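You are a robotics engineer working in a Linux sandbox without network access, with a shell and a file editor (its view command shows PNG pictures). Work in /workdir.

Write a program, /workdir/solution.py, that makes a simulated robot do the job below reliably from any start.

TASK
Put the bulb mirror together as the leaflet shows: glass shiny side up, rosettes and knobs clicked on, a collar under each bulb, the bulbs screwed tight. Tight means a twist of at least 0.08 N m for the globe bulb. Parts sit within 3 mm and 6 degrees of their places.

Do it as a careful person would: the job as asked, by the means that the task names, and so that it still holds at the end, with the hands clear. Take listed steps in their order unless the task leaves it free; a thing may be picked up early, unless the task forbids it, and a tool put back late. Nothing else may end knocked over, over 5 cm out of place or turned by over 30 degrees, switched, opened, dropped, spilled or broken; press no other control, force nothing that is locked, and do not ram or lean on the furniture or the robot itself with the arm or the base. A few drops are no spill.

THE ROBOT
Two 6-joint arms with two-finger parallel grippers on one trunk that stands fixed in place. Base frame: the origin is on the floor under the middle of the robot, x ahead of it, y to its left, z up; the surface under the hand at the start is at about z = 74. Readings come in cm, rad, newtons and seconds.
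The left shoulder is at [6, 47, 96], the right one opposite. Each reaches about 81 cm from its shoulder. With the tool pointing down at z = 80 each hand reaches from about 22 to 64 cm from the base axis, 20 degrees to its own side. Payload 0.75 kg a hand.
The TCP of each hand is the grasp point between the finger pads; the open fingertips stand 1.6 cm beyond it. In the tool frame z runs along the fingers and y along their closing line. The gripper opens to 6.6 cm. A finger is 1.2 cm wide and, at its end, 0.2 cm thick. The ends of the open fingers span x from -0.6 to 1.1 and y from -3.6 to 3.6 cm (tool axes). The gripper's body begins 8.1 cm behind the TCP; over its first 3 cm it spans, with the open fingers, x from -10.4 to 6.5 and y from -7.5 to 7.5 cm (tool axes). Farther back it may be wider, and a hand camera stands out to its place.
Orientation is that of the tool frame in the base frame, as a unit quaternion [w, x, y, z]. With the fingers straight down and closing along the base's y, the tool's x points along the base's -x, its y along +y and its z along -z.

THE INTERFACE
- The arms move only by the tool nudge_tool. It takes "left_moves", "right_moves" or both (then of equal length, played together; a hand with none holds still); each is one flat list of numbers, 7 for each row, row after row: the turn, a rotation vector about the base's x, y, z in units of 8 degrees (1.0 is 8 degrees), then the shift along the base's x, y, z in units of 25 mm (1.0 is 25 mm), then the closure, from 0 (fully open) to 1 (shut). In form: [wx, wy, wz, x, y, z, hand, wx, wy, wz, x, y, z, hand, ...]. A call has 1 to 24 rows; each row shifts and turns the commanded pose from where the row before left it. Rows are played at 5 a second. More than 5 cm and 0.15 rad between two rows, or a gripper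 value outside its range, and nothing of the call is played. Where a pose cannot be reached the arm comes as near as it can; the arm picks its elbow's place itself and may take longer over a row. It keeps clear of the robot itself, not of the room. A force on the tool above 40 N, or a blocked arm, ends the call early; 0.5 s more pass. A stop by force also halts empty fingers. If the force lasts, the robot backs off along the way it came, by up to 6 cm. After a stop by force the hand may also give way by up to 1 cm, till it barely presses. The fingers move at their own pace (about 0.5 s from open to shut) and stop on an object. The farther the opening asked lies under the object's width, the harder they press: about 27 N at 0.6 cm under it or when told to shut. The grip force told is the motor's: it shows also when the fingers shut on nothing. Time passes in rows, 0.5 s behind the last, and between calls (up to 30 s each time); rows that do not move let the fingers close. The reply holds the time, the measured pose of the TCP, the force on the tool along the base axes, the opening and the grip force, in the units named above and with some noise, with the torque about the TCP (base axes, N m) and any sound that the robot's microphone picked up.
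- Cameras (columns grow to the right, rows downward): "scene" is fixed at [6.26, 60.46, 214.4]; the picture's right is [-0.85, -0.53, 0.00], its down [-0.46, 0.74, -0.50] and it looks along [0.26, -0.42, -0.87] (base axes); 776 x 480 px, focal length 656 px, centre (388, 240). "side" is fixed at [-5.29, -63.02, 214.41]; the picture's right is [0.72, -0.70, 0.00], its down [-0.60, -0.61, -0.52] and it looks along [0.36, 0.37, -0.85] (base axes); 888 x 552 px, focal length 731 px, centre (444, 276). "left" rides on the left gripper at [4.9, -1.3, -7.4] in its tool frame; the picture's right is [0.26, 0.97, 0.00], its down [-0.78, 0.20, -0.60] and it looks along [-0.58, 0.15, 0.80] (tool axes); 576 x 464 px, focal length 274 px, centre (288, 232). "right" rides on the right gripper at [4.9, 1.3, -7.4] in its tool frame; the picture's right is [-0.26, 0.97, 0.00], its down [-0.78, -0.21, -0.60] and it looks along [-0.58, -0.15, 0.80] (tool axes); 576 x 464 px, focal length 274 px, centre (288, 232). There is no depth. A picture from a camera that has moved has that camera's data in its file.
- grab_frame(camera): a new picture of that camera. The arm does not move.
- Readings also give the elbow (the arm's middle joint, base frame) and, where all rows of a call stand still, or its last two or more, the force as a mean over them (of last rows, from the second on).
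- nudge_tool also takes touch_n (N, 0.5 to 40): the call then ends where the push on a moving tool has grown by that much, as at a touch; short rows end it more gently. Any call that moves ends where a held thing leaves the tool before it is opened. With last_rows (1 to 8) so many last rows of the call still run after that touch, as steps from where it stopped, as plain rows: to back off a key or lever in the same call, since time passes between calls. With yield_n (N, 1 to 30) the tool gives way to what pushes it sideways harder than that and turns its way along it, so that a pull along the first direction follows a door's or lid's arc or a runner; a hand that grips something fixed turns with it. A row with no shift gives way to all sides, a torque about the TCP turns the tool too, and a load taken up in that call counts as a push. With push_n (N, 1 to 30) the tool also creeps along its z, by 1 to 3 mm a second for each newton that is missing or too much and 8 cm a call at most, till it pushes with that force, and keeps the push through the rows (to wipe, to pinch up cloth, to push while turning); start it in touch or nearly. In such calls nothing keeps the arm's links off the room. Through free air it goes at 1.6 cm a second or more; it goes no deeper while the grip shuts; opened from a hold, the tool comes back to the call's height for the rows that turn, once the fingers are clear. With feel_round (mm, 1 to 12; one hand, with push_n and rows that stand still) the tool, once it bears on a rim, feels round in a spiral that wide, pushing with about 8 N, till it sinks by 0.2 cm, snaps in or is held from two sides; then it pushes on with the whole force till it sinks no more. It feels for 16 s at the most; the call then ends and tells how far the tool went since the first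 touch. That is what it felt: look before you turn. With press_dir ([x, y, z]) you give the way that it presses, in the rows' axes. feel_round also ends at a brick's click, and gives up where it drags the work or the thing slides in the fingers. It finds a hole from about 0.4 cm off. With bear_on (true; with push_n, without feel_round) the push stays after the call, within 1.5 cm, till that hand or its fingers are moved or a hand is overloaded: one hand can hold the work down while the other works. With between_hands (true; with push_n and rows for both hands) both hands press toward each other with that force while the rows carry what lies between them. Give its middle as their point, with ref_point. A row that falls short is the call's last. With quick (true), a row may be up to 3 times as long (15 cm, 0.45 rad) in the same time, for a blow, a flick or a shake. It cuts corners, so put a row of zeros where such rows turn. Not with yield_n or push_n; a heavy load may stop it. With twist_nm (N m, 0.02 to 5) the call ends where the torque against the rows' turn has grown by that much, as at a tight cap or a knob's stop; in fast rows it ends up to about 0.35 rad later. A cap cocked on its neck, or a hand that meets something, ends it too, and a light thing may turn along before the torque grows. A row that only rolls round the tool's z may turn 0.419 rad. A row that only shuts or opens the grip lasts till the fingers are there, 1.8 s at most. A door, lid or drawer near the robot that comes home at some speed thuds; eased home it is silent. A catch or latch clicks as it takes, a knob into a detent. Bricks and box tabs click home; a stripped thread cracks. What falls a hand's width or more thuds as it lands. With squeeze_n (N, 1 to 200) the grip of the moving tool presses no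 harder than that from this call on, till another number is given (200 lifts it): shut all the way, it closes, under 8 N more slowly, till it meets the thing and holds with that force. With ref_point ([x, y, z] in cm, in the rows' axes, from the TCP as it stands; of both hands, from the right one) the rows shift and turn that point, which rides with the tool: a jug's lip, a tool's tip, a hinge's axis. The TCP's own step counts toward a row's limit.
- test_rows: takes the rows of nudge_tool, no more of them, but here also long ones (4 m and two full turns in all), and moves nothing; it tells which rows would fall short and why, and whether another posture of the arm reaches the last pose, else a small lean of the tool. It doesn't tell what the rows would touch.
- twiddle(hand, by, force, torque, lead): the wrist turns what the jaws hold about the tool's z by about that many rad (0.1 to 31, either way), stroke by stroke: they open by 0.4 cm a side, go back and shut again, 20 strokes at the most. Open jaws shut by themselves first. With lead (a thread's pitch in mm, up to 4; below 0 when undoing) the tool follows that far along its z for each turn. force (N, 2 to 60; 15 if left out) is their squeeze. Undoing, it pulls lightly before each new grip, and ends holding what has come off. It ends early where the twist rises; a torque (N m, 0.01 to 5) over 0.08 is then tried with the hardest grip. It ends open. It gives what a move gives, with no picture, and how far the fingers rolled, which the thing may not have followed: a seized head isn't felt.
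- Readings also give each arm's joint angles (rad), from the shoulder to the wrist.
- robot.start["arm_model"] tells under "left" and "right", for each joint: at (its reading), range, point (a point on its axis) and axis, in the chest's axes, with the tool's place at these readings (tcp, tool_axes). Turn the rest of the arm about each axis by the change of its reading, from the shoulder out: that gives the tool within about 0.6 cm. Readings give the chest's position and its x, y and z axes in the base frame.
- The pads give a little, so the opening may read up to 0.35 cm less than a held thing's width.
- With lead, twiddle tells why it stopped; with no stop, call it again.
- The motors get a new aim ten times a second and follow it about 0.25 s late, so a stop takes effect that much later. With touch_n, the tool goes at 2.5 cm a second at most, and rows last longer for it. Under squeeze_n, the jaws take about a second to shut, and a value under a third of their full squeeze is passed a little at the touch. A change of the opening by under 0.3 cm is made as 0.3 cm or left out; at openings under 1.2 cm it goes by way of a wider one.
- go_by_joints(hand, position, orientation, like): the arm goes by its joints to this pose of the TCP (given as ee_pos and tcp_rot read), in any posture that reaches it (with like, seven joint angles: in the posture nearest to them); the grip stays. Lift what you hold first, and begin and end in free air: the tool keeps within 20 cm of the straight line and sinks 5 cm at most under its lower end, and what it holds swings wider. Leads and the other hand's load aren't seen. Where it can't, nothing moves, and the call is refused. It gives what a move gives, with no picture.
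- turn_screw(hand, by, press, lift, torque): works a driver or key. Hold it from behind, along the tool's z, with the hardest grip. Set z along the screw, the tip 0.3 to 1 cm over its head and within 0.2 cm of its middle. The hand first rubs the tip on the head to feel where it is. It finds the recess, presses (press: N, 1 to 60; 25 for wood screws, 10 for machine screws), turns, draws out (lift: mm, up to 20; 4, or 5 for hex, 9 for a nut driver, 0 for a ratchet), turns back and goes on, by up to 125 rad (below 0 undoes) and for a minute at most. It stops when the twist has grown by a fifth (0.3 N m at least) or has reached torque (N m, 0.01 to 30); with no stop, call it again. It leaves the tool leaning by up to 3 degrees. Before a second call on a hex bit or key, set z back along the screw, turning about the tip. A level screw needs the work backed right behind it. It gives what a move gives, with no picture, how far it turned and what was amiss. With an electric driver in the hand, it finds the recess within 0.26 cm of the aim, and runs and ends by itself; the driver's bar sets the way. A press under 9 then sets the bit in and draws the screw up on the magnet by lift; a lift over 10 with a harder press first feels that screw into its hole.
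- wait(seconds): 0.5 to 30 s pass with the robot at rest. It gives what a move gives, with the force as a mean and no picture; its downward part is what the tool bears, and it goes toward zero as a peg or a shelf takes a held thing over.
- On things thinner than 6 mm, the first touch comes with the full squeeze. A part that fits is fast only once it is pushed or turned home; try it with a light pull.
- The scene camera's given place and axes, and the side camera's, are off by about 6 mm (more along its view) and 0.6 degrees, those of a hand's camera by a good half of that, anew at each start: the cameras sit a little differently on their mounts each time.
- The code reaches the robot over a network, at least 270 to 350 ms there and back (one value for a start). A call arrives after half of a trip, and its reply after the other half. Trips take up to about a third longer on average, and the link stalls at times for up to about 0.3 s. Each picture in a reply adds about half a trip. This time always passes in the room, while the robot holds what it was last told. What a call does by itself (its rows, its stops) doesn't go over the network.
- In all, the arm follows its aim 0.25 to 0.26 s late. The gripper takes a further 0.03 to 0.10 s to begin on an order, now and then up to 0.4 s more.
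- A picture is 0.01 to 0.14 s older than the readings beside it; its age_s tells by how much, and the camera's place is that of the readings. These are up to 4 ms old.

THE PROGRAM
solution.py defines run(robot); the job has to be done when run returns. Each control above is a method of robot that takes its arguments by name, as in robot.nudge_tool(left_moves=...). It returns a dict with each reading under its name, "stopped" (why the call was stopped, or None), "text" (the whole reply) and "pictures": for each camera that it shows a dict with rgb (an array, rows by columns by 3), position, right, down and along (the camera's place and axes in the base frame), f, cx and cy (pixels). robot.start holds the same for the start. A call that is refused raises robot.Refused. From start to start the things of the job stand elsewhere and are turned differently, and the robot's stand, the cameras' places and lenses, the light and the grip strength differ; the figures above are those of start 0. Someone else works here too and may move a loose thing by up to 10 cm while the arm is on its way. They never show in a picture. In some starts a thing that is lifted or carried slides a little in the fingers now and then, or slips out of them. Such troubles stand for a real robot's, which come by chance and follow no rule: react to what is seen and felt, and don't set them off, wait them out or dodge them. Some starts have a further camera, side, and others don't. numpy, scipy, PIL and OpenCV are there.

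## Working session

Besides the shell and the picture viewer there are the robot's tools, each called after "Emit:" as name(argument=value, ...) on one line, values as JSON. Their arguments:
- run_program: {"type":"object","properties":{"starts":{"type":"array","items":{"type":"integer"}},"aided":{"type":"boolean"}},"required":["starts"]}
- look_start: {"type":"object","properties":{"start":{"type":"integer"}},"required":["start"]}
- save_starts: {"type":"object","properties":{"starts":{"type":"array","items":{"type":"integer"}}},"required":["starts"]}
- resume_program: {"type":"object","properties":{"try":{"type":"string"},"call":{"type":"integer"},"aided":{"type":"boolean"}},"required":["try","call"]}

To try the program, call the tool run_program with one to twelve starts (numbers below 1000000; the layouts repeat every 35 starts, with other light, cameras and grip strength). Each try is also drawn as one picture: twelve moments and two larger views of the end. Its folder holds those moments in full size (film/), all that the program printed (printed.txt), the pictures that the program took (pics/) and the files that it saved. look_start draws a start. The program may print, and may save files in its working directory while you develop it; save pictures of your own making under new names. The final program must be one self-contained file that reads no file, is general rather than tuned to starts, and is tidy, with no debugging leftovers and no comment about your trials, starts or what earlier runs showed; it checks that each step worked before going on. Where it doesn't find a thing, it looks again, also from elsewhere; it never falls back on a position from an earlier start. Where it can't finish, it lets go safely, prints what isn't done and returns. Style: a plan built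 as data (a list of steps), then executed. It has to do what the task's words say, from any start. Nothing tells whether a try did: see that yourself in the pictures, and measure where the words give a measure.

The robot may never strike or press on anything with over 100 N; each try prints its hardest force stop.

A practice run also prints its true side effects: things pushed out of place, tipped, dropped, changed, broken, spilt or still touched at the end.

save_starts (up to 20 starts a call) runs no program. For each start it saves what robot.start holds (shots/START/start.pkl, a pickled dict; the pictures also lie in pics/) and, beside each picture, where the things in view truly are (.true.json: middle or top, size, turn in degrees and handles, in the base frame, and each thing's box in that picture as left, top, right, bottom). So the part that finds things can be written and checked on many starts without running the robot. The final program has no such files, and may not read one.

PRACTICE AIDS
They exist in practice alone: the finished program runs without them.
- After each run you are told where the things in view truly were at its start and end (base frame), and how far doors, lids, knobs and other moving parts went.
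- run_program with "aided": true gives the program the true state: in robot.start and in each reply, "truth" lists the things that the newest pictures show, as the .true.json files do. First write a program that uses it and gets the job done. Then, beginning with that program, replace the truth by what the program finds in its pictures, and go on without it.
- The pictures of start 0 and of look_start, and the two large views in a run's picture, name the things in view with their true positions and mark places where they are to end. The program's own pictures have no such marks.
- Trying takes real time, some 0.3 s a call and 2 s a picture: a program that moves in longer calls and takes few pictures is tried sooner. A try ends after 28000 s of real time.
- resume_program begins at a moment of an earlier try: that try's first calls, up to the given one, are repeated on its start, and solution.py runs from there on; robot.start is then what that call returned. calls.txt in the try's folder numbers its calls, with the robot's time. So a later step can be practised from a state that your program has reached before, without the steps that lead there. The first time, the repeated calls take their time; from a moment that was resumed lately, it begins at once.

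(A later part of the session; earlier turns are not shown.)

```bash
            q = plan_look(arm, self.table.ground(), self.eyes.frame((u, v, 75.5)), distance, *np.array(angles) * DEG)
            if q is not None:
                self.go(arm, q)
                views.append(self.look(arm))
        return views

    def calibrate_cameras(self):
        for arm in self.arms:
            for azimuth in (0, 25, -20):
                arm.jump(arm.solve(Pose((48, 56 * arm.side, 108), tool_axes(azimuth * DEG * arm.side, 55 * DEG))))
                views = []
                for width in (3.4, OPENING):
                    arm.grip(width)
                    views.append((self.eyes.grab(arm.name), arm.width))
                if self.eyes.calibrate_mount(arm, views):
                    break

    def calibrate_arms(self):
        """Finds the frame, then learns each arm's errors from pictures of it."""
        places = find_frame(self.eyes.grab("scene"))
        for arm in self.arms:
            views = []
            for look in CALIBRATION_LOOKS:
                while places and not views:
                    self.eyes.state[:3] = places.pop(0)
                    views = [view for view in [self.look_from(arm, *look)] if view.registered]
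                    places = [] if views else places
                else:
                    views.append(self.look_from(arm, *look))
            arm.jump(arm.solve(Pose(PARK * (1, arm.side, 1), tool_axes(0))))
            if sum(view.registered for view in views) < 3:
                raise Trouble(f"the {arm.name} hand does not see the frame")
        self.table.assume_floor()

    def look_from(self, arm, u, v, z, azimuth, lean, roll):
        """A picture with the tool at a place over the frame, or as near to it as the arm comes with ease."""
        place = self.eyes.frame((u, v * arm.side, z))
        R = tool_axes(azimuth * DEG * arm.side, lean * DEG, -roll * DEG * arm.side)
        inward = unit((arm.shoulder - place) * (1, 1, 0))
        postures = (arm.solve(Pose(place + inward * back, R)) for back in range(40))
        arm.jump(next(q for q in postures if q is not None and q[2] > .6))
        return self.look(arm)

    def map_table(self):
        """Finds the glass and the loose parts, and maps what stays put."""
        left, right = self.look_round(LEFT_LOOKS), self.look_round(RIGHT_LOOKS)
        frame, table = self.eyes.frame, self.table
        self.spot_glass(left)
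        found = self.spot(left, (ROSETTE, WHITE_KNOB, ORANGE_KNOB), 1) + self.spot(right, (COLLAR, BULB, STAND), -1)
        covers = [solid for part in found for solid in part.solids] + table.solids()
        table.floor = map_floor(left + right, frame, covers + [frame(solid) for solid in FRAME_SOLIDS])
        table.loose = [table.at_rest(part) for part in found]

    def spot_glass(self, views):
        middle = self.eyes.frame.p[:2]
        guesses = find_glass(views, middle + (-22, 10), middle + (34, 58), GLASS_RACK_Z + GLASS_THICK)
        pose, share = fit_glass(views, guesses, (.4, .4, .15, .003, .003, .03))
        self.table.glass = pose if share > .5 else None
        self.table.rack = self.table.glass and Pose(pose.p * (1, 1, 0), pose.R)

    def spot(self, views, kinds, side):
        """The loose parts of these kinds in pictures of one side of the table (1 or -1), or of all of it (0)."""
        frame = self.eyes.frame
        covers = [solid for part in self.table.mounted() for solid in part.solids]
        views = [view.without(covers + [frame(solid) for solid in SOCKET_SOLIDS + sum(SEAT_SOLIDS, [])], 1) for view in views]
        low, high = frame.p[:2] + (-24, 17 if side > 0 else -62), frame.p[:2] + (35, -17 if side < 0 else 58)
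        floors = (MAT_Z - .15,) if side else (MAT_Z - .15, PLATE_Z, WALL_Z)
        parts = [part for kind in kinds for part in find_parts(views, kind, low, high, floors)]
        return distinct([part for part in parts if part.match > .55 and part.kind is not STAND]) \
            + [part for part in parts if part.kind is STAND]

    def search(self, kind, wanted):
        """Looks again for the parts of a kind, ever more widely, till so many are found."""
        table, views = self.table, []
        side = -1 if kind in (COLLAR, BULB) else 1
        near, far = (LEFT_LOOKS, RIGHT_LOOKS)[::side]
        for looks, region in ((near, side), (FRAME_LOOKS, 0), (RIM_LOOKS + far, 0)):
            views += self.look_round(looks)
            others = [part for part in table.loose if part.kind is not kind]
            found = [part for part in distinct(self.spot(views, [kind], region) + [part for part in others if part.kind is not STAND])
                     if part.kind is kind]
            table.loose = others + [table.at_rest(part) for part in found]
            if len(found) >= wanted:
                break
E
cat > src/h_parts.py <<'E'


# ---------------------------------------------------------------- picking and placing

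PECKS = np.array([(0, 0, 0), (0, 0, 0), *ring(.1, 0, count=5)[[0, 2, 4, 1, 3]], *ring(.2, 0, count=7)[[0, 3, 6, 2, 5, 1, 4]]])
ALL_SLOTS = ROSETTE_SLOTS + COLLAR_SLOTS + BULB_SLOTS + KNOB_SLOTS
TURNS_TO_TIGHT = 3.0


class Fitter(Hands):
    """Takes the loose parts to their slots."""

    def missing(self, kind):
        return sum(slot.kind is kind and slot not in self.table.placed for slot in ALL_SLOTS)

    def fit(self, slot):
        """Brings a part to its slot, by way of other places where one hand cannot do it."""
        table = self.table
        for _ in range(7):
            hop = plan_hop(table, self.arms, [part for part in table.loose if part.kind is slot.kind], slot)
            if hop is None:
                raise Trouble(f"no {slot.kind.name} is within reach")
            if self.pick(hop):
                self.put(hop)
            if slot in table.placed:
                return
        raise Trouble(f"the {slot.kind.name} does not get to its place")

    def way_in(self, arm, pose, opening, ground):
        """The direction from which the hand comes to a pose: partly along its fingers, where there is room."""
        slanted = unit(UP - pose.R[:, 2])
        costs = efforts(arm, stacked([pose.shifted(slanted * out) for out in (0, 1, 2, 3.5, 5, 7)]), ground, opening)
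        return slanted if costs[1:].max() <= costs[0] + 1 else UP

    def pick(self, hop):
        """Takes up a part. If it lies otherwise than was thought, notes that instead and returns False."""
        arm, part, grip, table = hop.arm, hop.part, hop.grip, self.table
        hold = Pose(R=rot_z(hop.spin)) @ grip.pose
        way = self.way_in(arm, part.pose @ hold, grip.opening, table.ground(without=part))
        arm.closure = 1 - grip.opening / OPENING
        self.go(arm, arm.solve((part.pose @ hold).shifted(way * 6.5)))
        seen = self.find_again(self.look(arm), part)
        table.loose[table.loose.index(part)] = seen
        if norm(seen.centre - part.centre) > .7 or angle_between(seen.axis, part.axis) > 12 * DEG:
            return False
        pose = Pose(seen.pose.p, swing(part.axis, seen.axis) @ part.pose.R) @ hold
        arm.move(pose.shifted(way * 1.5), speed=10)
        arm.move(pose, speed=4)
        arm.aim(TIP, pose(TIP), within=.14, tries=2)
        arm.grip(0, 20 if part.kind.shade != "white" or part.kind is WHITE_KNOB else 15)
        if not -.8 < arm.width - grip.width < .35:
            raise Trouble(f"the fingers did not close on the {part.kind.name}")
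        table.loose.remove(seen)
        if part.kind is BULB and abs(part.pose.p[2] - MAT_Z) < .4 and part.axis[2] > .9:
            table.loose.append(Part(STAND, Pose((*seen.pose.p[:2], MAT_Z))))
        arm.load = between_fingers(seen.seen_from(arm.pose.inverse()), grip)
        arm.move(arm.pose.shifted(UP * 3.2), speed=6, loaded=True)
        self.check_load(arm, grip)
        return True

    def find_again(self, view, part):
        """A part as a picture from close by shows it."""
        upright = part.axis[2] > .999
        spread = np.diag(np.array([.3, .3, .1 if upright else .2, *[.02 if upright else .1] * 3]) ** 2)
        seen = fit_part([view], part, spread=spread, wobble=.02, reaches=(.6, .4, .3, .2, .12, .08))
        if seen.match < .5:
            raise Trouble(f"the {part.kind.name} is no longer where it was")
        return part_at(part.kind, seen.centre) if upright else seen

    def check_load(self, arm, grip):
        """Sees how the part really sits in the fingers."""
        if arm.width < grip.width - 1:
            raise Trouble(f"the {arm.load.kind.name} has slipped out")
        view = copy.copy(self.look(arm))
        view.hidden = np.zeros_like(view.hidden)
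        seen = fit_load(view, arm.load, grip)
        if seen.match < .45:
            raise Trouble(f"the {seen.kind.name} cannot be made out in the fingers")
        arm.load = seen

    def put(self, hop):
        """Sets the held part down at a site, and into its slot if it has one."""
        arm, site, grip, table = hop.arm, hop.site, hop.grip, self.table
        slot, kind = site.slot, arm.load.kind
        poses = site.pose @ spun(arm.load.pose.inverse())
        costs = efforts(arm, poses, table.ground(), grip.opening)
        if not np.isfinite(costs.min()):
            raise Trouble(f"the {kind.name} cannot be set down as it is held")
        pose = poses[costs.argmin()]
        clear = slot.top - slot.home if slot else 0

        def over(height):
            goal = slot.pose(self.eyes.frame) if slot else site.pose
            R = swing(pose.R @ arm.load.axis, goal.R[:, 2]) @ pose.R
            return pose_with(arm.load.pose.p, goal.p + UP * (clear + height), R)

        self.go(arm, arm.solve(over(2.6)))
        self.check_load(arm, grip)
        arm.move(over(.9), speed=6)
        if slot:
            self.check_load(arm, grip)
            arm.move(over(.4), speed=3)
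            self.set_in(arm, slot)
        else:
            arm.move(over(-.15), speed=3, loaded=True)
        part = arm.load.seen_from(arm.pose)
        self.let_go(arm, grip.opening)
        if slot is hop.goal:
            table.placed[slot] = slot.home
        else:
            table.loose.append(Part(kind, slot.pose(self.eyes.frame)) if slot else table.at_rest(part))

    def set_in(self, arm, slot):
        """Tries for the hole or the pin till the part sinks, then takes it home."""
        point, place = arm.load.pose.p, slot.pose(self.eyes.frame).p * (1, 1, 0)
        self.eyes.doubt_frame(.03)
        arm.heard = ""
        for peck in PECKS:
            arm.aim(point, place + peck + UP * (slot.top + .3))
            arm.creep(point, place + peck + UP * (slot.top - .9), speed=2.5, loaded=True)
            if arm.pose(point)[2] < slot.top - .35:
                break
            arm.creep(point, place + peck + UP * (slot.top + .45), loaded=True)
        else:
            raise Trouble(f"the {slot.kind.name} does not go into its place")
        arm.creep(point, place + UP * (slot.home - .35), loaded=True)
        snaps = slot.kind not in (COLLAR, BULB)
        for _ in range(5 if snaps else 1):
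            if arm.heard if snaps else arm.pose(point)[2] < slot.home + .2:
                break
            arm.lean_on(point, -UP * 4)
        if not arm.heard and arm.pose(point)[2] > slot.home + (.2 if snaps else .8 if slot.kind is COLLAR else .4):
            raise Trouble(f"the {slot.kind.name} does not go home")

    def let_go(self, arm, opening):
        arm.relax()
        arm.grip(opening, 200)
        part, arm.load = arm.load and arm.load.seen_from(arm.pose), None
        way = self.way_in(arm, arm.pose, opening, self.table.ground(without=part))
        arm.move(arm.pose.shifted(way * 5), speed=8)

    def tighten(self, slot):
        """Turns a bulb clockwise, stroke by stroke, till the fingers slip on it."""
        table = self.table
        strokes = plan_strokes(table, self.arms, slot)
        if strokes is None:
            raise Trouble("no hand can turn the bulb")
        arm, grip, spins = strokes
        turned, twists = 0.0, []

        def at(spin):
            z = max(TIGHT_Z, slot.home - THREAD_PITCH * turned / (2 * np.pi))
            return Pose(self.eyes.frame((*slot.at, z)), rot_z(spin)) @ grip.pose

        spins = spins + heading(self.eyes.frame.R[:, 0]) * 0
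        arm.closure = 1 - grip.opening / OPENING
        self.go(arm, arm.solve(at(spins[-1]).shifted(UP * 5.5)))
        self.look(arm)
        arm.move(at(spins[-1]), speed=7)
        while turned < (TURNS_TO_TIGHT + 1.2) * 2 * np.pi:
            arm.aim(GLOBE_PAD, at(spins[-1])(GLOBE_PAD), within=.17, tries=1)
            arm.grip(0, 10)
            if arm.width < grip.width - 1:
                raise Trouble("the bulb is not in its socket")
            turned += spins[-1] - spins[0]
            arm.move(*map(at, spins[-2::-1]), speed=25, loaded=True)
            twists.append(arm.twist)
            arm.grip(grip.opening, 200)
            if len(twists) > 2 and min(twists[-2:]) > np.median(twists[:-2]) + .11:
                break
            arm.move(*map(at, spins[1:]), speed=25)
        self.eyes.doubt_frame(.1)
        table.placed[slot] = TIGHT_Z
        self.let_go(arm, grip.opening)


def between_fingers(part, grip):
    """A part in the tool's frame, as the closed fingers centre and align it."""
    axis = part.axis if part.kind is BULB and grip.width > 2 else part.axis * (1, 0, 1)
    return part_at(part.kind, part.centre * (1, 0, 1), axis)


def fit_load(view, load, grip):
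    """How a picture of the hand's own camera shows a part in its fingers."""
    free = .15 if load.kind is BULB and grip.width > 2 else .03
    spread = np.kron(np.eye(2), view.tool.R) * np.array([.25, .04, .25, free, .15, free])
    best = Part(load.kind, load.pose)
    for turn, slide in ((0, 0), (.4, 0), (-.4, 0), (0, .5), (.8, 0), (-.8, 0), (.4, .5), (-.4, .5)):
        guess = part_at(load.kind, load.centre + UP * slide, rot_y(turn) @ load.axis).seen_from(view.tool)
        seen = fit_part([view], guess, spread=spread @ spread.T, wobble=.01, reaches=(.45, .3, .2, .12, .08, .06))
        if seen.match > best.match + .03:
            best = seen.seen_from(view.tool.inverse())
        if best.match > .72:
            break
    return best
E
cat > src/i_glass.py <<'E'


# ---------------------------------------------------------------- the glass

GLASS_PITCH, GLASS_BITE, GLASS_OPENING = 45 * DEG, 1.6, 3.2
GLASS_PLAY = .14


def edge_grip(hinge, swung, roll, tilt, opening=None, back=0.0):
    """The tool's pose on the near edge of the glass, which is tilted up about its far edge at hinge.

    The fingers point down at GLASS_PITCH, one under the edge and one on top, so that they lever the glass up as they shut.
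    """
    gap = GLASS_PITCH - tilt
    if opening is None:
        opening = (GLASS_THICK + (GLASS_BITE * np.cos(swung) + .5 * abs(np.sin(swung))) * np.sin(gap)) / np.cos(gap)
    R = rot_y(GLASS_PITCH) @ tool_axes(swung, np.pi / 2, roll)
    edge = rot_y(tilt) @ (-2 * GLASS_HALF, 0, 0) - (back, 0, 0)
    return hinge @ pose_with(TIP - (0, 0, GLASS_BITE), edge + rot_y(GLASS_PITCH)[:, 2] * opening / 2, R)


def raising_poses(glass, swung, roll):
    """From above the near edge, under it, and up till the glass hangs free."""
    grip = partial(edge_grip, glass @ Pose((GLASS_HALF, 0, -GLASS_THICK / 2)), swung, roll)
    before = grip(0, GLASS_OPENING, back=2.2)
    tilting = [grip(tilt) for tilt in np.linspace(0, GLASS_PITCH, 12)]
    return [before.shifted(UP * 7), before, grip(0, GLASS_OPENING, back=.1), *tilting, tilting[-1].shifted(UP * 5.5)]


def lowering_poses(frame, swung, roll):
    """The far edge comes down short of the far walls and slides up to them while the glass is lowered."""
    def grip(tilt, opening=None):
        short = np.interp(tilt / DEG, (12, 25, 45), (-.1, .25, .8))
        return edge_grip(frame @ Pose((GLASS_U + GLASS_HALF + GLASS_PLAY - short, 0, SEAT_Z)), swung, roll, tilt, opening)
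    tilting = [grip(tilt) for tilt in np.linspace(GLASS_PITCH, 4 * DEG, 12)]
    return [tilting[0].shifted(UP * 3.7), *tilting, grip(4 * DEG, GLASS_OPENING)]


def chain(arm, poses, q):
    """Joint angles along straight ways through these poses, or None."""
    path = [q]
    for start, end in zip(poses, poses[1:]):
        piece = arm.line(start, end, path[-1])
        if piece is None:
            return None
        path += piece
    return np.array(path)


def plan_glass(arm, table):
    """How far the hand is swung and rolled on the glass, and its postures before raising and before lowering it."""
    ground = Ground(table.floor, [solid for part in table.loose for solid in part.solids]
                    + [table.eyes.frame(solid) for solid in FRAME_SOLIDS])
    best = (np.inf, None)
    for swung, roll in itertools.product(np.arange(-40, 11, 10) * DEG, (np.pi / 2, -np.pi / 2)):
        stages = raising_poses(table.glass, swung, roll), lowering_poses(table.eyes.frame, swung, roll)
        crowded = crowding(stacked(stages[0][1:3]), ground, GLASS_OPENING).max() + 2 * (swung / (30 * DEG)) ** 2
        for paths in itertools.product(*([chain(arm, poses, q) for q in arm.postures(poses[0])] for poses in stages)):
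            if all(path is not None for path in paths):
                path = np.vstack(paths)
                cost = crowded + abs(np.diff(path, axis=0)).sum() + 5 * max(0, .3 - abs(path[:, 4]).min())
                best = min(best, (cost, (swung, roll, paths[0][0], paths[1][0])), key=lambda entry: entry[0])
    return best[1]


class Assembler(Fitter):
    """Adds the handling of the glass."""

    def lay_glass(self):
        arm, table = self.left, self.table
        views = self.look_round(LEFT_LOOKS[2:4])
        pose, share = fit_glass(views, [table.glass], (.3, .3, .05, .003, .003, .02)) if table.glass else (None, 0)
        if share < .5:
            raise Trouble("the glass is not where it was")
        table.glass = pose
        plan = plan_glass(arm, table)
        if plan is None:
            raise Trouble("the glass is out of reach")
        swung, roll, over_rack, over_frame = plan
        self.park(self.right)
        arm.grip(GLASS_OPENING, 200)
        arm.jump(over_rack)
        pose, share = fit_glass([self.look(arm)], [table.glass], (.2, .2, .03, .002, .002, .01))
        if share < .35:
            raise Trouble("the glass is not where it was")
        self.raise_glass(arm, raising_poses(table.glass, swung, roll))
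        arm.sweep(over_frame, speed=12)
        self.lower_glass(arm, lowering_poses(self.eyes.frame, swung, roll))

    def raise_glass(self, arm, poses):
        arm.move(poses[1], speed=8)
        arm.move(poses[2], speed=3)
        arm.closure = 1
        arm.move(poses[3], speed=1, squeeze_n=12)
        arm.grip(0, 12)
        arm.move(*poses[4:-1], speed=5, loaded=True)
        arm.grip(0, 200)
        if not .1 < arm.width < .9:
            raise Trouble("the fingers did not catch the glass")
        arm.move(poses[-1], speed=5)
        self.table.glass = None

    def lower_glass(self, arm, poses):
        frame = self.eyes.frame
        arm.move(poses[0], poses[1].shifted(UP * 1.6), speed=4)
        arm.aim(TIP, poses[1](TIP) + UP * 1.2, within=.08)
        arm.move(poses[1], speed=2, loaded=True)
        arm.grip(0, 6)
        arm.move(*poses[2:-1], speed=5, loaded=True)
        arm.closure = 1 - GLASS_OPENING / OPENING
        arm.move(poses[-1], speed=1.5, squeeze_n=200)
        self.table.glass = frame @ GLASS_HOME
        self.eyes.doubt_frame(.15)
        low = arm.pose.shifted(UP * (PLATE_Z + .2 - arm.pose(finger_points(arm.width))[:, 2].min()))
        arm.move(low, speed=2)
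        arm.move(low.shifted(-frame.R[:, 0] * 2.5), speed=2)
        arm.move(arm.pose.shifted(UP * 12), speed=12)
        arm.jump(arm.solve(Pose(PARK, tool_axes(0))))

    def seat_glass(self):
        """Looks whether the glass lies down between its walls, and pushes in any edge that does not."""
        for _ in range(5):
            views = self.look_round(FRAME_LOOKS)
            home = self.eyes.frame @ GLASS_HOME
            guesses = [home.shifted((x, y, z)) for x, y, z in ((0, 0, 0), (.4, 0, .2), (-.4, 0, .2), (0, .4, .2), (0, -.4, .2))]
            self.table.glass, share = fit_glass(views, guesses, (.4, .4, .25, .02, .02, .03))
            if share < .45:
                raise Trouble("the glass is not on the frame")
            corners = (home.inverse() @ self.table.glass)(np.array(CORNERS) @ np.eye(2, 3) * GLASS_HALF)
            if corners[:, 2].max() < .2 and abs(corners[:, :2]).max() < GLASS_HALF + .3:
                self.table.glass = home
                return
            corner, axis = np.unravel_index(abs(corners[:, :2]).argmax(), (4, 2))
            outward = np.eye(3)[axis] * CORNERS[corner][axis]
            beside = np.eye(3)[1 - axis] * corners[corner, 1 - axis] * .45
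            self.push_edge(home(outward * GLASS_HALF + beside), home.R @ outward, abs(corners[corner, axis]) - GLASS_HALF)
        raise Trouble("the glass does not settle into its seats")

    def push_edge(self, edge, outward, excess):
        """With the shut fingers, pushes the edge of the glass in to where it belongs."""
        R = tool_axes(*np.meshgrid(SPINS, np.arange(0, 41, 5) * DEG)).reshape(-1, 3, 3)
        shape = finger_points(0)[:, None] * (1, 1, 1) + np.zeros((1, 1, 3))
        poses = pose_with(TIP, edge * (1, 1, 0) + UP * (PLATE_Z + .7), R)
        points = poses(shape[:, 0])
        reach = np.where(points[..., 2] < WALL_Z + .7, (edge - points) @ outward, -np.inf).max(1)
        ends = poses.shifted((reach - .2)[:, None] * outward)
        starts = ends.shifted(outward * (excess + 1.0))
        costs = np.array([efforts(arm, starts, self.table.ground(), 0) + 3 * reach for arm in self.arms])
        which, best = np.unravel_index(costs.argmin(), costs.shape)
        arm = self.arms[which]
        arm.closure = 1
        self.go(arm, arm.solve(starts[best].shifted(UP * 4)))
        arm.move(starts[best], speed=4)
        arm.move(ends[best], speed=1.5, loaded=True)
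        arm.aim(TIP, ends[best](TIP), within=.12, tries=1)
        self.eyes.doubt_frame(.1)
        arm.move(starts[best], starts[best].shifted(UP * 4), speed=5)
        arm.grip(OPENING)
E
cat > src/j_plan.py <<'E'


# ---------------------------------------------------------------- the plan

@dataclass
class Step:
    name: str
    action: object
    slot: Slot = None


def build_plan():
    """The leaflet's steps in order; far places come first, so that the hands never reach over a bulb."""
    def steps(verb, action, slots):
        return [Step(f"{verb} the {slot.kind.name} at {slot.at}", action, slot) for slot in slots]

    plan = [Step("calibrate the cameras", Assembler.calibrate_cameras), Step("find the frame", Assembler.calibrate_arms),
            Step("map the table", Assembler.map_table), Step("lay the glass", Assembler.lay_glass),
            Step("seat the glass", Assembler.seat_glass)]
    plan += steps("click on", Assembler.fit, ROSETTE_SLOTS) + steps("slip on", Assembler.fit, COLLAR_SLOTS)
    for slot in BULB_SLOTS:
        plan += steps("set in", Assembler.fit, [slot]) + steps("screw tight", Assembler.tighten, [slot])
    return plan + steps("click on", Assembler.fit, KNOB_SLOTS)


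def carry_out(job, step, tries=4):
    """Does one step, sorting things out and trying again after a trouble; tells whether it is done."""
    for attempt in range(tries):
        try:
            if attempt:
                job.recover(step.slot)
            step.action(job, *[step.slot] * bool(step.slot))
            return True
        except (Trouble, job.robot.Refused) as trouble:
            print(f"{step.name}: {trouble}")
    return False


def run(robot):
    job, plan = Assembler(robot), build_plan()
    left = list(itertools.dropwhile(partial(carry_out, job), plan))
    print("Not done: " + "; ".join(step.name for step in left) if left else "The mirror is put together.")
E
python3 - <<'E'
import os; os.chdir('/workdir/dev')
s=open('src/f_routes.py').read()
s=s.replace("    site: Site\n    cost: float","    site: Site\n    goal: Slot\n    cost: float").replace("sites[site], totals.min()))","sites[site], slot, totals.min()))")
s=s.replace("(SPINS[1] - SPINS[0])))\n    return best\n","(SPINS[1] - SPINS[0])))\n    return best[1]\n")
open('src/f_routes.py','w').write(s)
s=open('src/h_parts.py').read()
s=s.replace("        spins = spins + heading(self.eyes.frame.R[:, 0]) * 0\n","")
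s=s.replace('''    def way_in(self''','''    def recover(self, slot):
        """Frees the hands, then looks again for the kind of part that was being handled."""
        for arm in self.arms:
            if arm.load and arm.width > .8:
                raise Trouble("still holding")
            arm.load = None
            if arm.pose.p[2] < 88:
                arm.grip(min(OPENING, arm.width + 1.2), 200)
                arm.move(arm.pose.shifted(UP * 5), speed=6)
            arm.grip(OPENING, 200)
        if slot:
            self.search(slot.kind, self.missing(slot.kind))

    def way_in(self''')
open('src/h_parts.py','w').write(s)
s=open('src/g_hands.py').read()
s=s.replace("FLOORS = {TABLE_Z, MAT_Z, PLATE_Z, WALL_Z}\n","")
a=s.index('        places = find_frame'); b=s.index("            arm.jump(arm.solve(Pose(PARK")
s=s[:a]+'''        for place in find_frame(self.eyes.grab("scene")):
            self.eyes.state[:3] = place
            if self.look_from(self.left, *CALIBRATION_LOOKS[0]).registered:
                break
        for arm in self.arms:
            views = [self.look_from(arm, *look) for look in CALIBRATION_LOOKS[arm is self.left:]]
'''+s[b:]
open('src/g_hands.py','w').write(s)
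s=open('src/e_table.py').read()
s=s.replace('''    def assume_floor(self):''','''    def at_rest(self, part):
        """A part that is seen nearly upright, set square onto what it stands on."""
        if angle_between(part.axis, UP) > 7 * DEG:
            return part
        heights = self.floor.copy()
        for solid in [self.eyes.frame(FRAME_SOLIDS[0])] + ([] if self.glass is None else [self.glass(GLASS_BOX)]):
            stamp(heights, solid)
        at = np.clip(cells(part.pose(ring(.3, 0, count=8))).round().astype(int), 0, np.array(heights.shape) - 1)
        floor = heights[at[:, 0], at[:, 1]].max()
        return Part(part.kind, Pose((*part.centre[:2], floor if abs(floor - part.pose.p[2]) < .7 else part.pose.p[2])), part.match)

    def assume_floor(self):''')
open('src/e_table.py','w').write(s)
E
cat > h0.py <<'E'
# development harness: logging, checkpoints
import os, traceback, json
START=int(os.getcwd().split('start')[-1].split('_')[0]) if 'start' in os.getcwd() else -1
CFG=json.load(open('/workdir/dev/cfg.json'))
KINDS={k.name:k for k in (BULB,COLLAR,ROSETTE,WHITE_KNOB,ORANGE_KNOB,STAND)}
pp=lambda P: None if P is None else (P.p,P.R)
up=lambda t: None if t is None else Pose(*t)
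def state_of(job):
    T=job.table
    return dict(state=job.eyes.state.copy(),spread=job.eyes.spread.copy(),floor=None if T.floor is None else T.floor.astype(np.float32),loose=[(p.kind.name,pp(p.pose),p.match) for p in T.loose],
      placed={ALL_SLOTS.index(s):z for s,z in T.placed.items()},glass=pp(T.glass),rack=pp(T.rack),arms=[(a.command,a.bias,a.closure,a.astray,a.joints,a.width,a.load and (a.load.kind.name,pp(a.load.pose))) for a in job.arms])
def restore(job,S):
    T=job.table; job.eyes.state=S['state']; job.eyes.spread=S['spread']; T.floor=S['floor']; T.loose=[Part(KINDS[n],up(p),m) for n,p,m in S['loose']]
    T.placed={ALL_SLOTS[i]:z for i,z in S['placed'].items()}; T.glass=up(S['glass']); T.rack=up(S['rack'])
    for a,(c,b,cl,ast,q,w,l) in zip(job.arms,S['arms']):
        a.command,a.bias,a.closure,a.astray,a.joints,a.width=c,b,cl,ast,q,w; a.errors=job.eyes.state[job.eyes.slots[a.name]]; a.load=l and Part(KINDS[l[0]],up(l[1]))
class Rec:
    def __init__(s,robot,start=None,n=0):
        s.r=robot; s.Refused=robot.Refused; s.start=start or robot.start; s.n=n; s.t=0; s.f=open('log.pkl','wb'); s.truth=None
        pickle.dump({k:({c:dict(p) for c,p in v.items()} if k=='pictures' else v) for k,v in s.start.items()},open('start.pkl','wb'))
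    def __getattr__(s,n):
        def f(**k):
            r=getattr(s.r,n)(**k); s.n+=1; s.t=r.get('t',s.t); s.truth=r.get('truth',s.truth); s.last=r
            pickle.dump((s.n,n,k,{a:b for a,b in r.items() if a!='pictures'}),s.f); s.f.flush()
            if r.get('heard') or 'out of reach' in r['text']: print('    !!',s.n,r.get('heard',''),[l[:110] for l in r['text'].split('\n') if 'out of reach' in l] or '')
            return r
        return f
def hook(cls,name,after=None,before=None):
    old=getattr(cls,name) if cls else globals()[name]
    def new(*a,**k):
        if before: before(*a,**k)
        r=old(*a,**k)
        if after: after(r,*a,**k)
        return r
    setattr(cls,name,new) if cls else globals().__setitem__(name,new)
G={}
def P(*a,**k): print(*a,**k); sys.stdout.flush()
def lean_in(held): return np.arctan2(-held.axis[0],-held.axis[2])/DEG
def near_truth(part):
    T=[t for t in (G['rb'].truth or []) if part.kind.name in t['name'] and 'frame' not in t['name'] and (part.kind is not BULB or 'globe' in t['name'])]
    c=part.pose((0,0,part.kind.height/2)); F=[t for t in (G['rb'].truth or []) if 'frame' in t['name']]
    if not T or not F: return ''
    c=c-[*(G['job'].eyes.frame.p[:2]-F[0]['centre'][:2]),0]; t=min(T,key=lambda t:norm(t['centre']-c))
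    return ' truth%s t%d'%(np.round((c-t['centre'])*10).astype(int),t['tilt']) if norm(c-t['centre'])<3 else ''
def saw(v,eyes,arm,*a):
    j=G['job']; S=state_of(j); S['floor']=None; S['spread']=S['spread'].astype(np.float32)
    pickle.dump(dict(n=G['rb'].n,tag=G.get('tag'),arm=arm.name,jpg=cv2.imencode('.png',v.rgb)[1],f=v.f,centre=v.centre,pose=pp(v.pose),tool=pp(v.tool),reg=v.registered,S=S,truth=G['rb'].truth),G['vf']); G['vf'].flush()
    G['regs']=G.get('regs','')+'-+'[v.registered]
def install():
    hook(Eyes,'look',saw)
    hook(None,'plan_hop',lambda h,*a: P('  hop',h and '%s %s %s lean %.0f open %.1f -> %s cost %.1f'%(h.arm.name,h.part.centre,h.part.axis if h.part.axis[2]<.999 else '',np.arctan2(-h.grip.pose.R[2,0],-h.grip.pose.R[2,2])/DEG,h.grip.opening,'goal' if h.site.slot is h.goal else h.site.pose.p,h.cost),'@%d'%G['rb'].n))
    hook(None,'plan_strokes',lambda h,*a: P('  strokes',h and (h[0].name,round(np.arctan2(-h[1].pose.R[2,0],-h[1].pose.R[2,2])/DEG),h[2][[0,-1]]/DEG)))
    hook(None,'plan_glass',lambda h,*a: P('  glassplan',h))
    hook(None,'fit_glass',lambda r,*a: P('  glass',(G['job'].eyes.frame.inverse()@r[0]).p,turn_of((G['job'].eyes.frame.inverse()@r[0]).R)/DEG,'%.2f'%r[1],[(t['centre'],t['yaw'],t['tilt']) for t in (G['rb'].truth or []) if 'glass' in t['name'] or 'frame' in t['name']] or ''))
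    hook(Fitter,'find_again',lambda r,j,v,p: P('   again',(r.centre-p.centre)*10,'%.0f'%(angle_between(r.axis,p.axis)/DEG),near_truth(r)))
    hook(None,'fit_load',lambda r,v,l,g: P('   load %.2f'%r.match,r.centre,'lean %.0f y %.0f'%(lean_in(r),np.arcsin(r.axis[1])/DEG),'reg' if v.registered else '',near_truth(r.seen_from(v.tool))))
    def crept(r,a,pt,T,**k):
        if G.get('in'): G['in'].append('%s%s'%('v' if k.get('loaded') else '',np.round((a.pose(pt)-T)*10,1)))
    hook(Arm,'creep',crept)
    def inned(r,j,a,slot): P('   in',*G.pop('in')[1:][-7:],'z %.2f'%(a.pose(a.load.pose.p)[2]-slot.home),G['rb'].last[a.name+'_ft_force'])
    hook(Fitter,'set_in',inned,lambda *a: G.update({'in':['']}))
    hook(Hands,'map_table',lambda r,j: P('  found',{k:[round(p.match,2) for p in j.table.loose if p.kind.name==k] for k in KINDS}))
    hook(Hands,'search',lambda r,j,k,n: P('  search',k.name,n,[(p.centre,round(p.axis[2],2),round(p.match,2)) for p in j.table.loose if p.kind is k]))
    def gripped(r,a,w,sq=None):
        if G.get('tag','').startswith('screw') and w>1: P(' %.2f'%G.get('tw',0),end='')
    hook(Arm,'grip',gripped,lambda a,*x: G.update(tw=a.twist))
def run(robot):
    C=CFG.get(str(START),CFG.get('*',{})); first=0
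    if 'resume' in C:
        d='/workdir/runs/'+C['resume'][0]; first=C['resume'][1]; n,S=pickle.load(open(f'{d}/cp{first}.pkl','rb')); rb=Rec(robot,pickle.load(open(d+'/start.pkl','rb')),n)
        job=Assembler(rb); restore(job,S)
    else: rb=Rec(robot); job=Assembler(rb)
    G.update(rb=rb,job=job,vf=open('looks.pkl','wb')); install(); plan=build_plan()
    for i,step in enumerate(plan):
        if i<first or i in C.get('skip',[]): continue
        if i>C.get('last',99): break
        pickle.dump((rb.n,state_of(job)),open(f'cp{i}.pkl','wb')); G['tag']=step.name; G['regs']=''; t0=time.process_time()
        P(f'#{i} call {rb.n} t {rb.t:.0f} {step.name}')
        try: ok=carry_out(job,step,C.get('tries',4))
        except Exception: traceback.print_exc(file=sys.stdout); ok=False
        P('  regs',G['regs'],'cpu %.0f'%(time.process_time()-t0),'' if ok else 'FAILED')
        if not ok and not C.get('goon'): break
    pickle.dump((rb.n,state_of(job)),open(f'cp{i if i>C.get("last",99) else i+1}.pkl','wb'))
    P('end call',rb.n,'t',rb.t); rb.grab_frame(camera='scene')
E
echo '{"*":{"last":8,"tries":1}}' > cfg.json; python3 build.py h0; python3 -c "
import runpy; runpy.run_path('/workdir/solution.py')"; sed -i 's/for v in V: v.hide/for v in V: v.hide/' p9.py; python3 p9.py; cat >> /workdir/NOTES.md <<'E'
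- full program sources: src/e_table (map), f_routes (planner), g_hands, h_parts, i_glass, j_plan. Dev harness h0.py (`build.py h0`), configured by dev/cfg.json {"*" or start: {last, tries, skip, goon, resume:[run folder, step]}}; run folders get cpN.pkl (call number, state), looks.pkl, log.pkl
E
```

```text
350 1.3 352 1.3 354 1.3 358 1.2 359 1.2 360 1.3 361 1.3 365 1.3 366 1.2 370 1.2 384 1.2 
```

View /workdir/v/a.png

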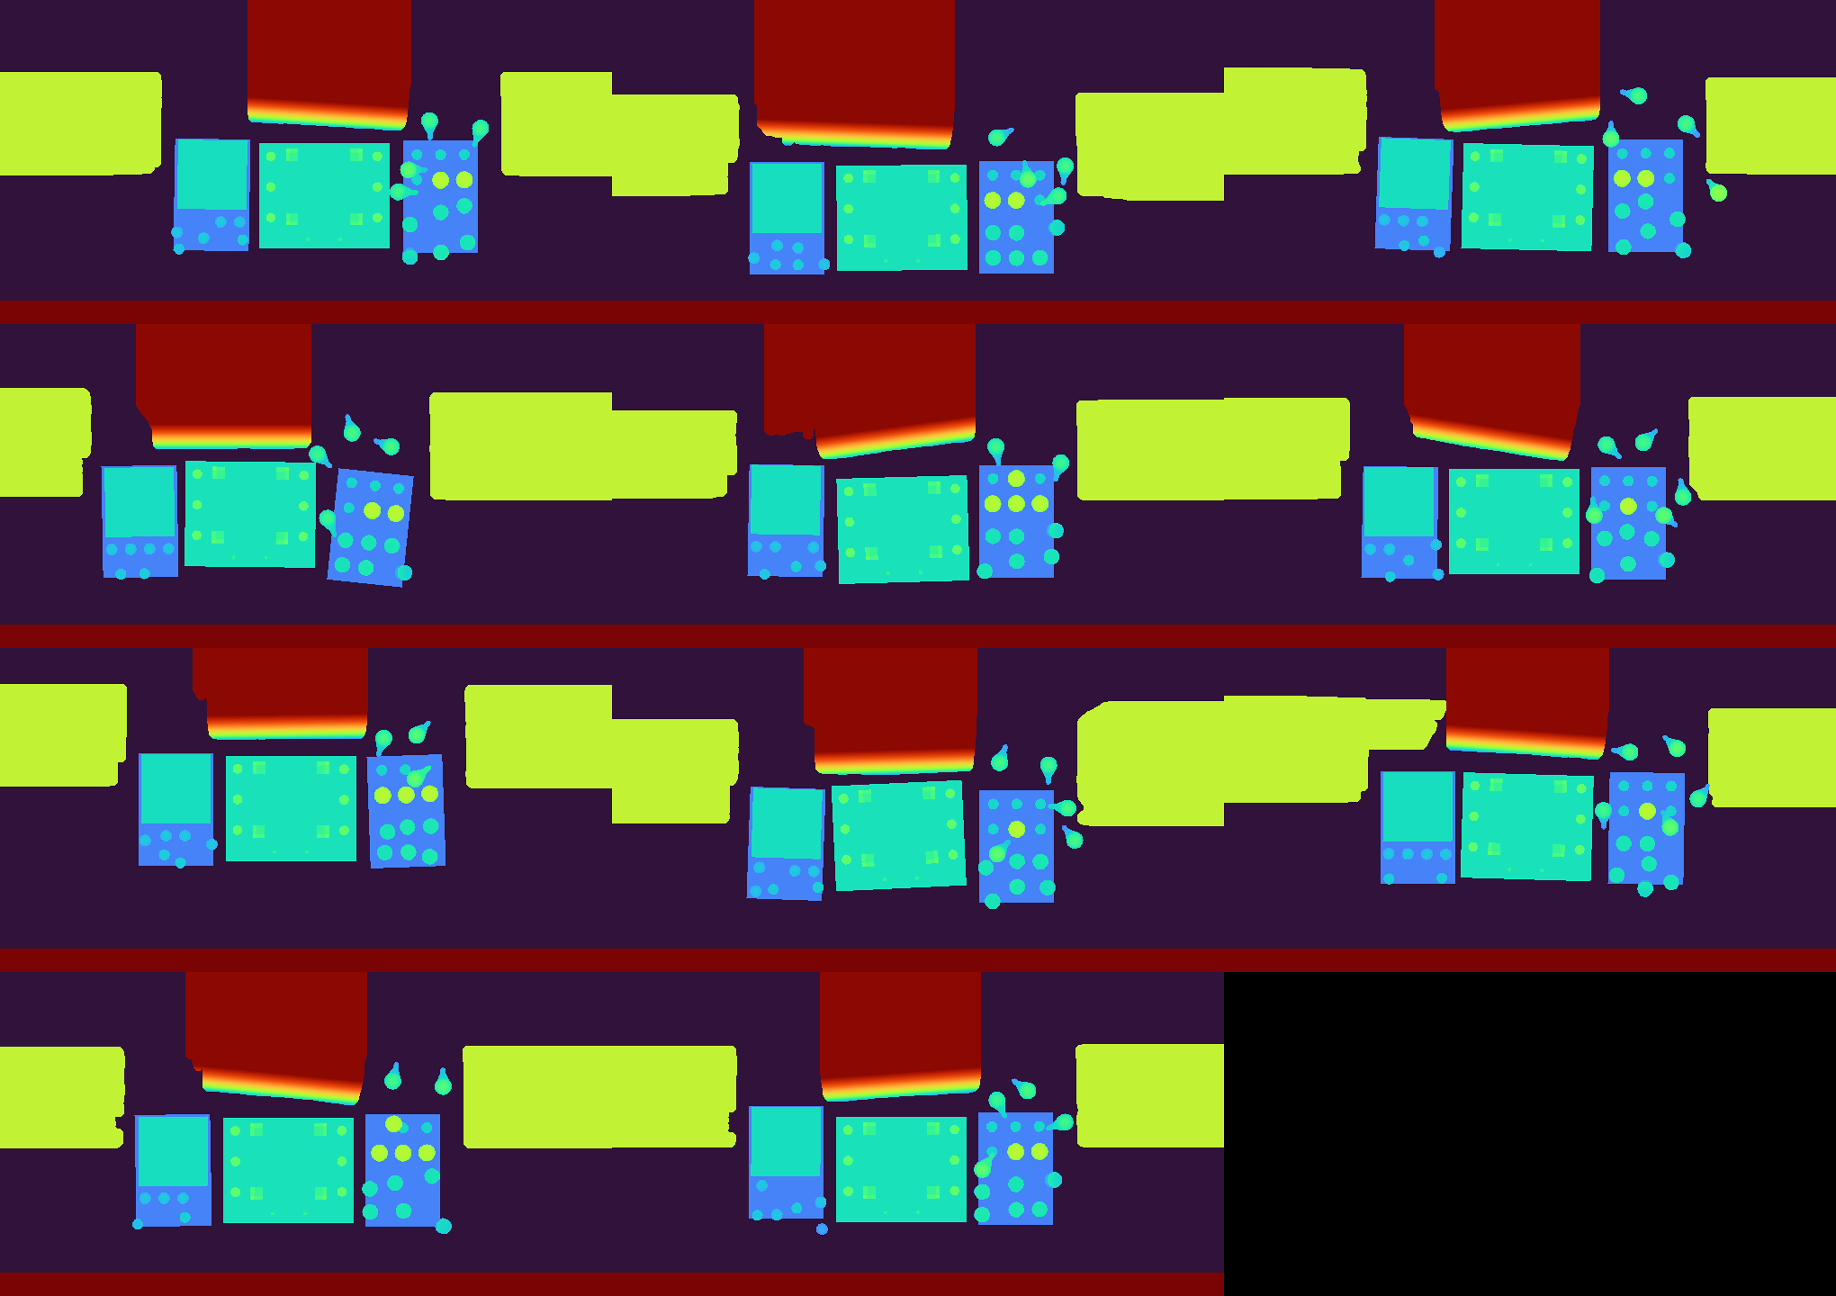

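```bash
cd /workdir; ls; ls dev dev/src; wc -l dev/src/*.py dev/h0.py; cat dev/cfg.json
```

```text
dev
pics
runs
shots
solution.py
start0
v
dev:
__pycache__
ba0.pkl
ba0.py
build.py
cfg.json
core.py
fing.py
fing2.py
h0.py
k2.py
kin0.py
kin1.py
lib0.py
p0.py
p1.py
p10.py
p11.py
p12.py
p2.py
p3.py
p4.py
p5.py
p6.py
p7.py
p8.py
p9.py
parts.pkl
src
t1.py
t2.py
t3.py
t4.py
t5.py
t6.py
u.py
vv.py
worlds.pkl
x0.py
x1.py
x2.py
x3.py
x4.py
x5.py
x6.py
x7.py
x8.py
x9.py

dev/src:
a_base.py
b_arm.py
c_vision.py
c_vision2.py
d_eyes.py
e_table.py
f_routes.py
g_hands.py
h_parts.py
i_glass.py
j_plan.py
   224 dev/src/a_base.py
   282 dev/src/b_arm.py
   312 dev/src/c_vision.py
   214 dev/src/c_vision2.py
   122 dev/src/d_eyes.py
   168 dev/src/e_table.py
   209 dev/src/f_routes.py
   131 dev/src/g_hands.py
   207 dev/src/h_parts.py
   158 dev/src/i_glass.py
    42 dev/src/j_plan.py
    84 dev/h0.py
  2153 total
{"*":{"last":8,"tries":1}}
```

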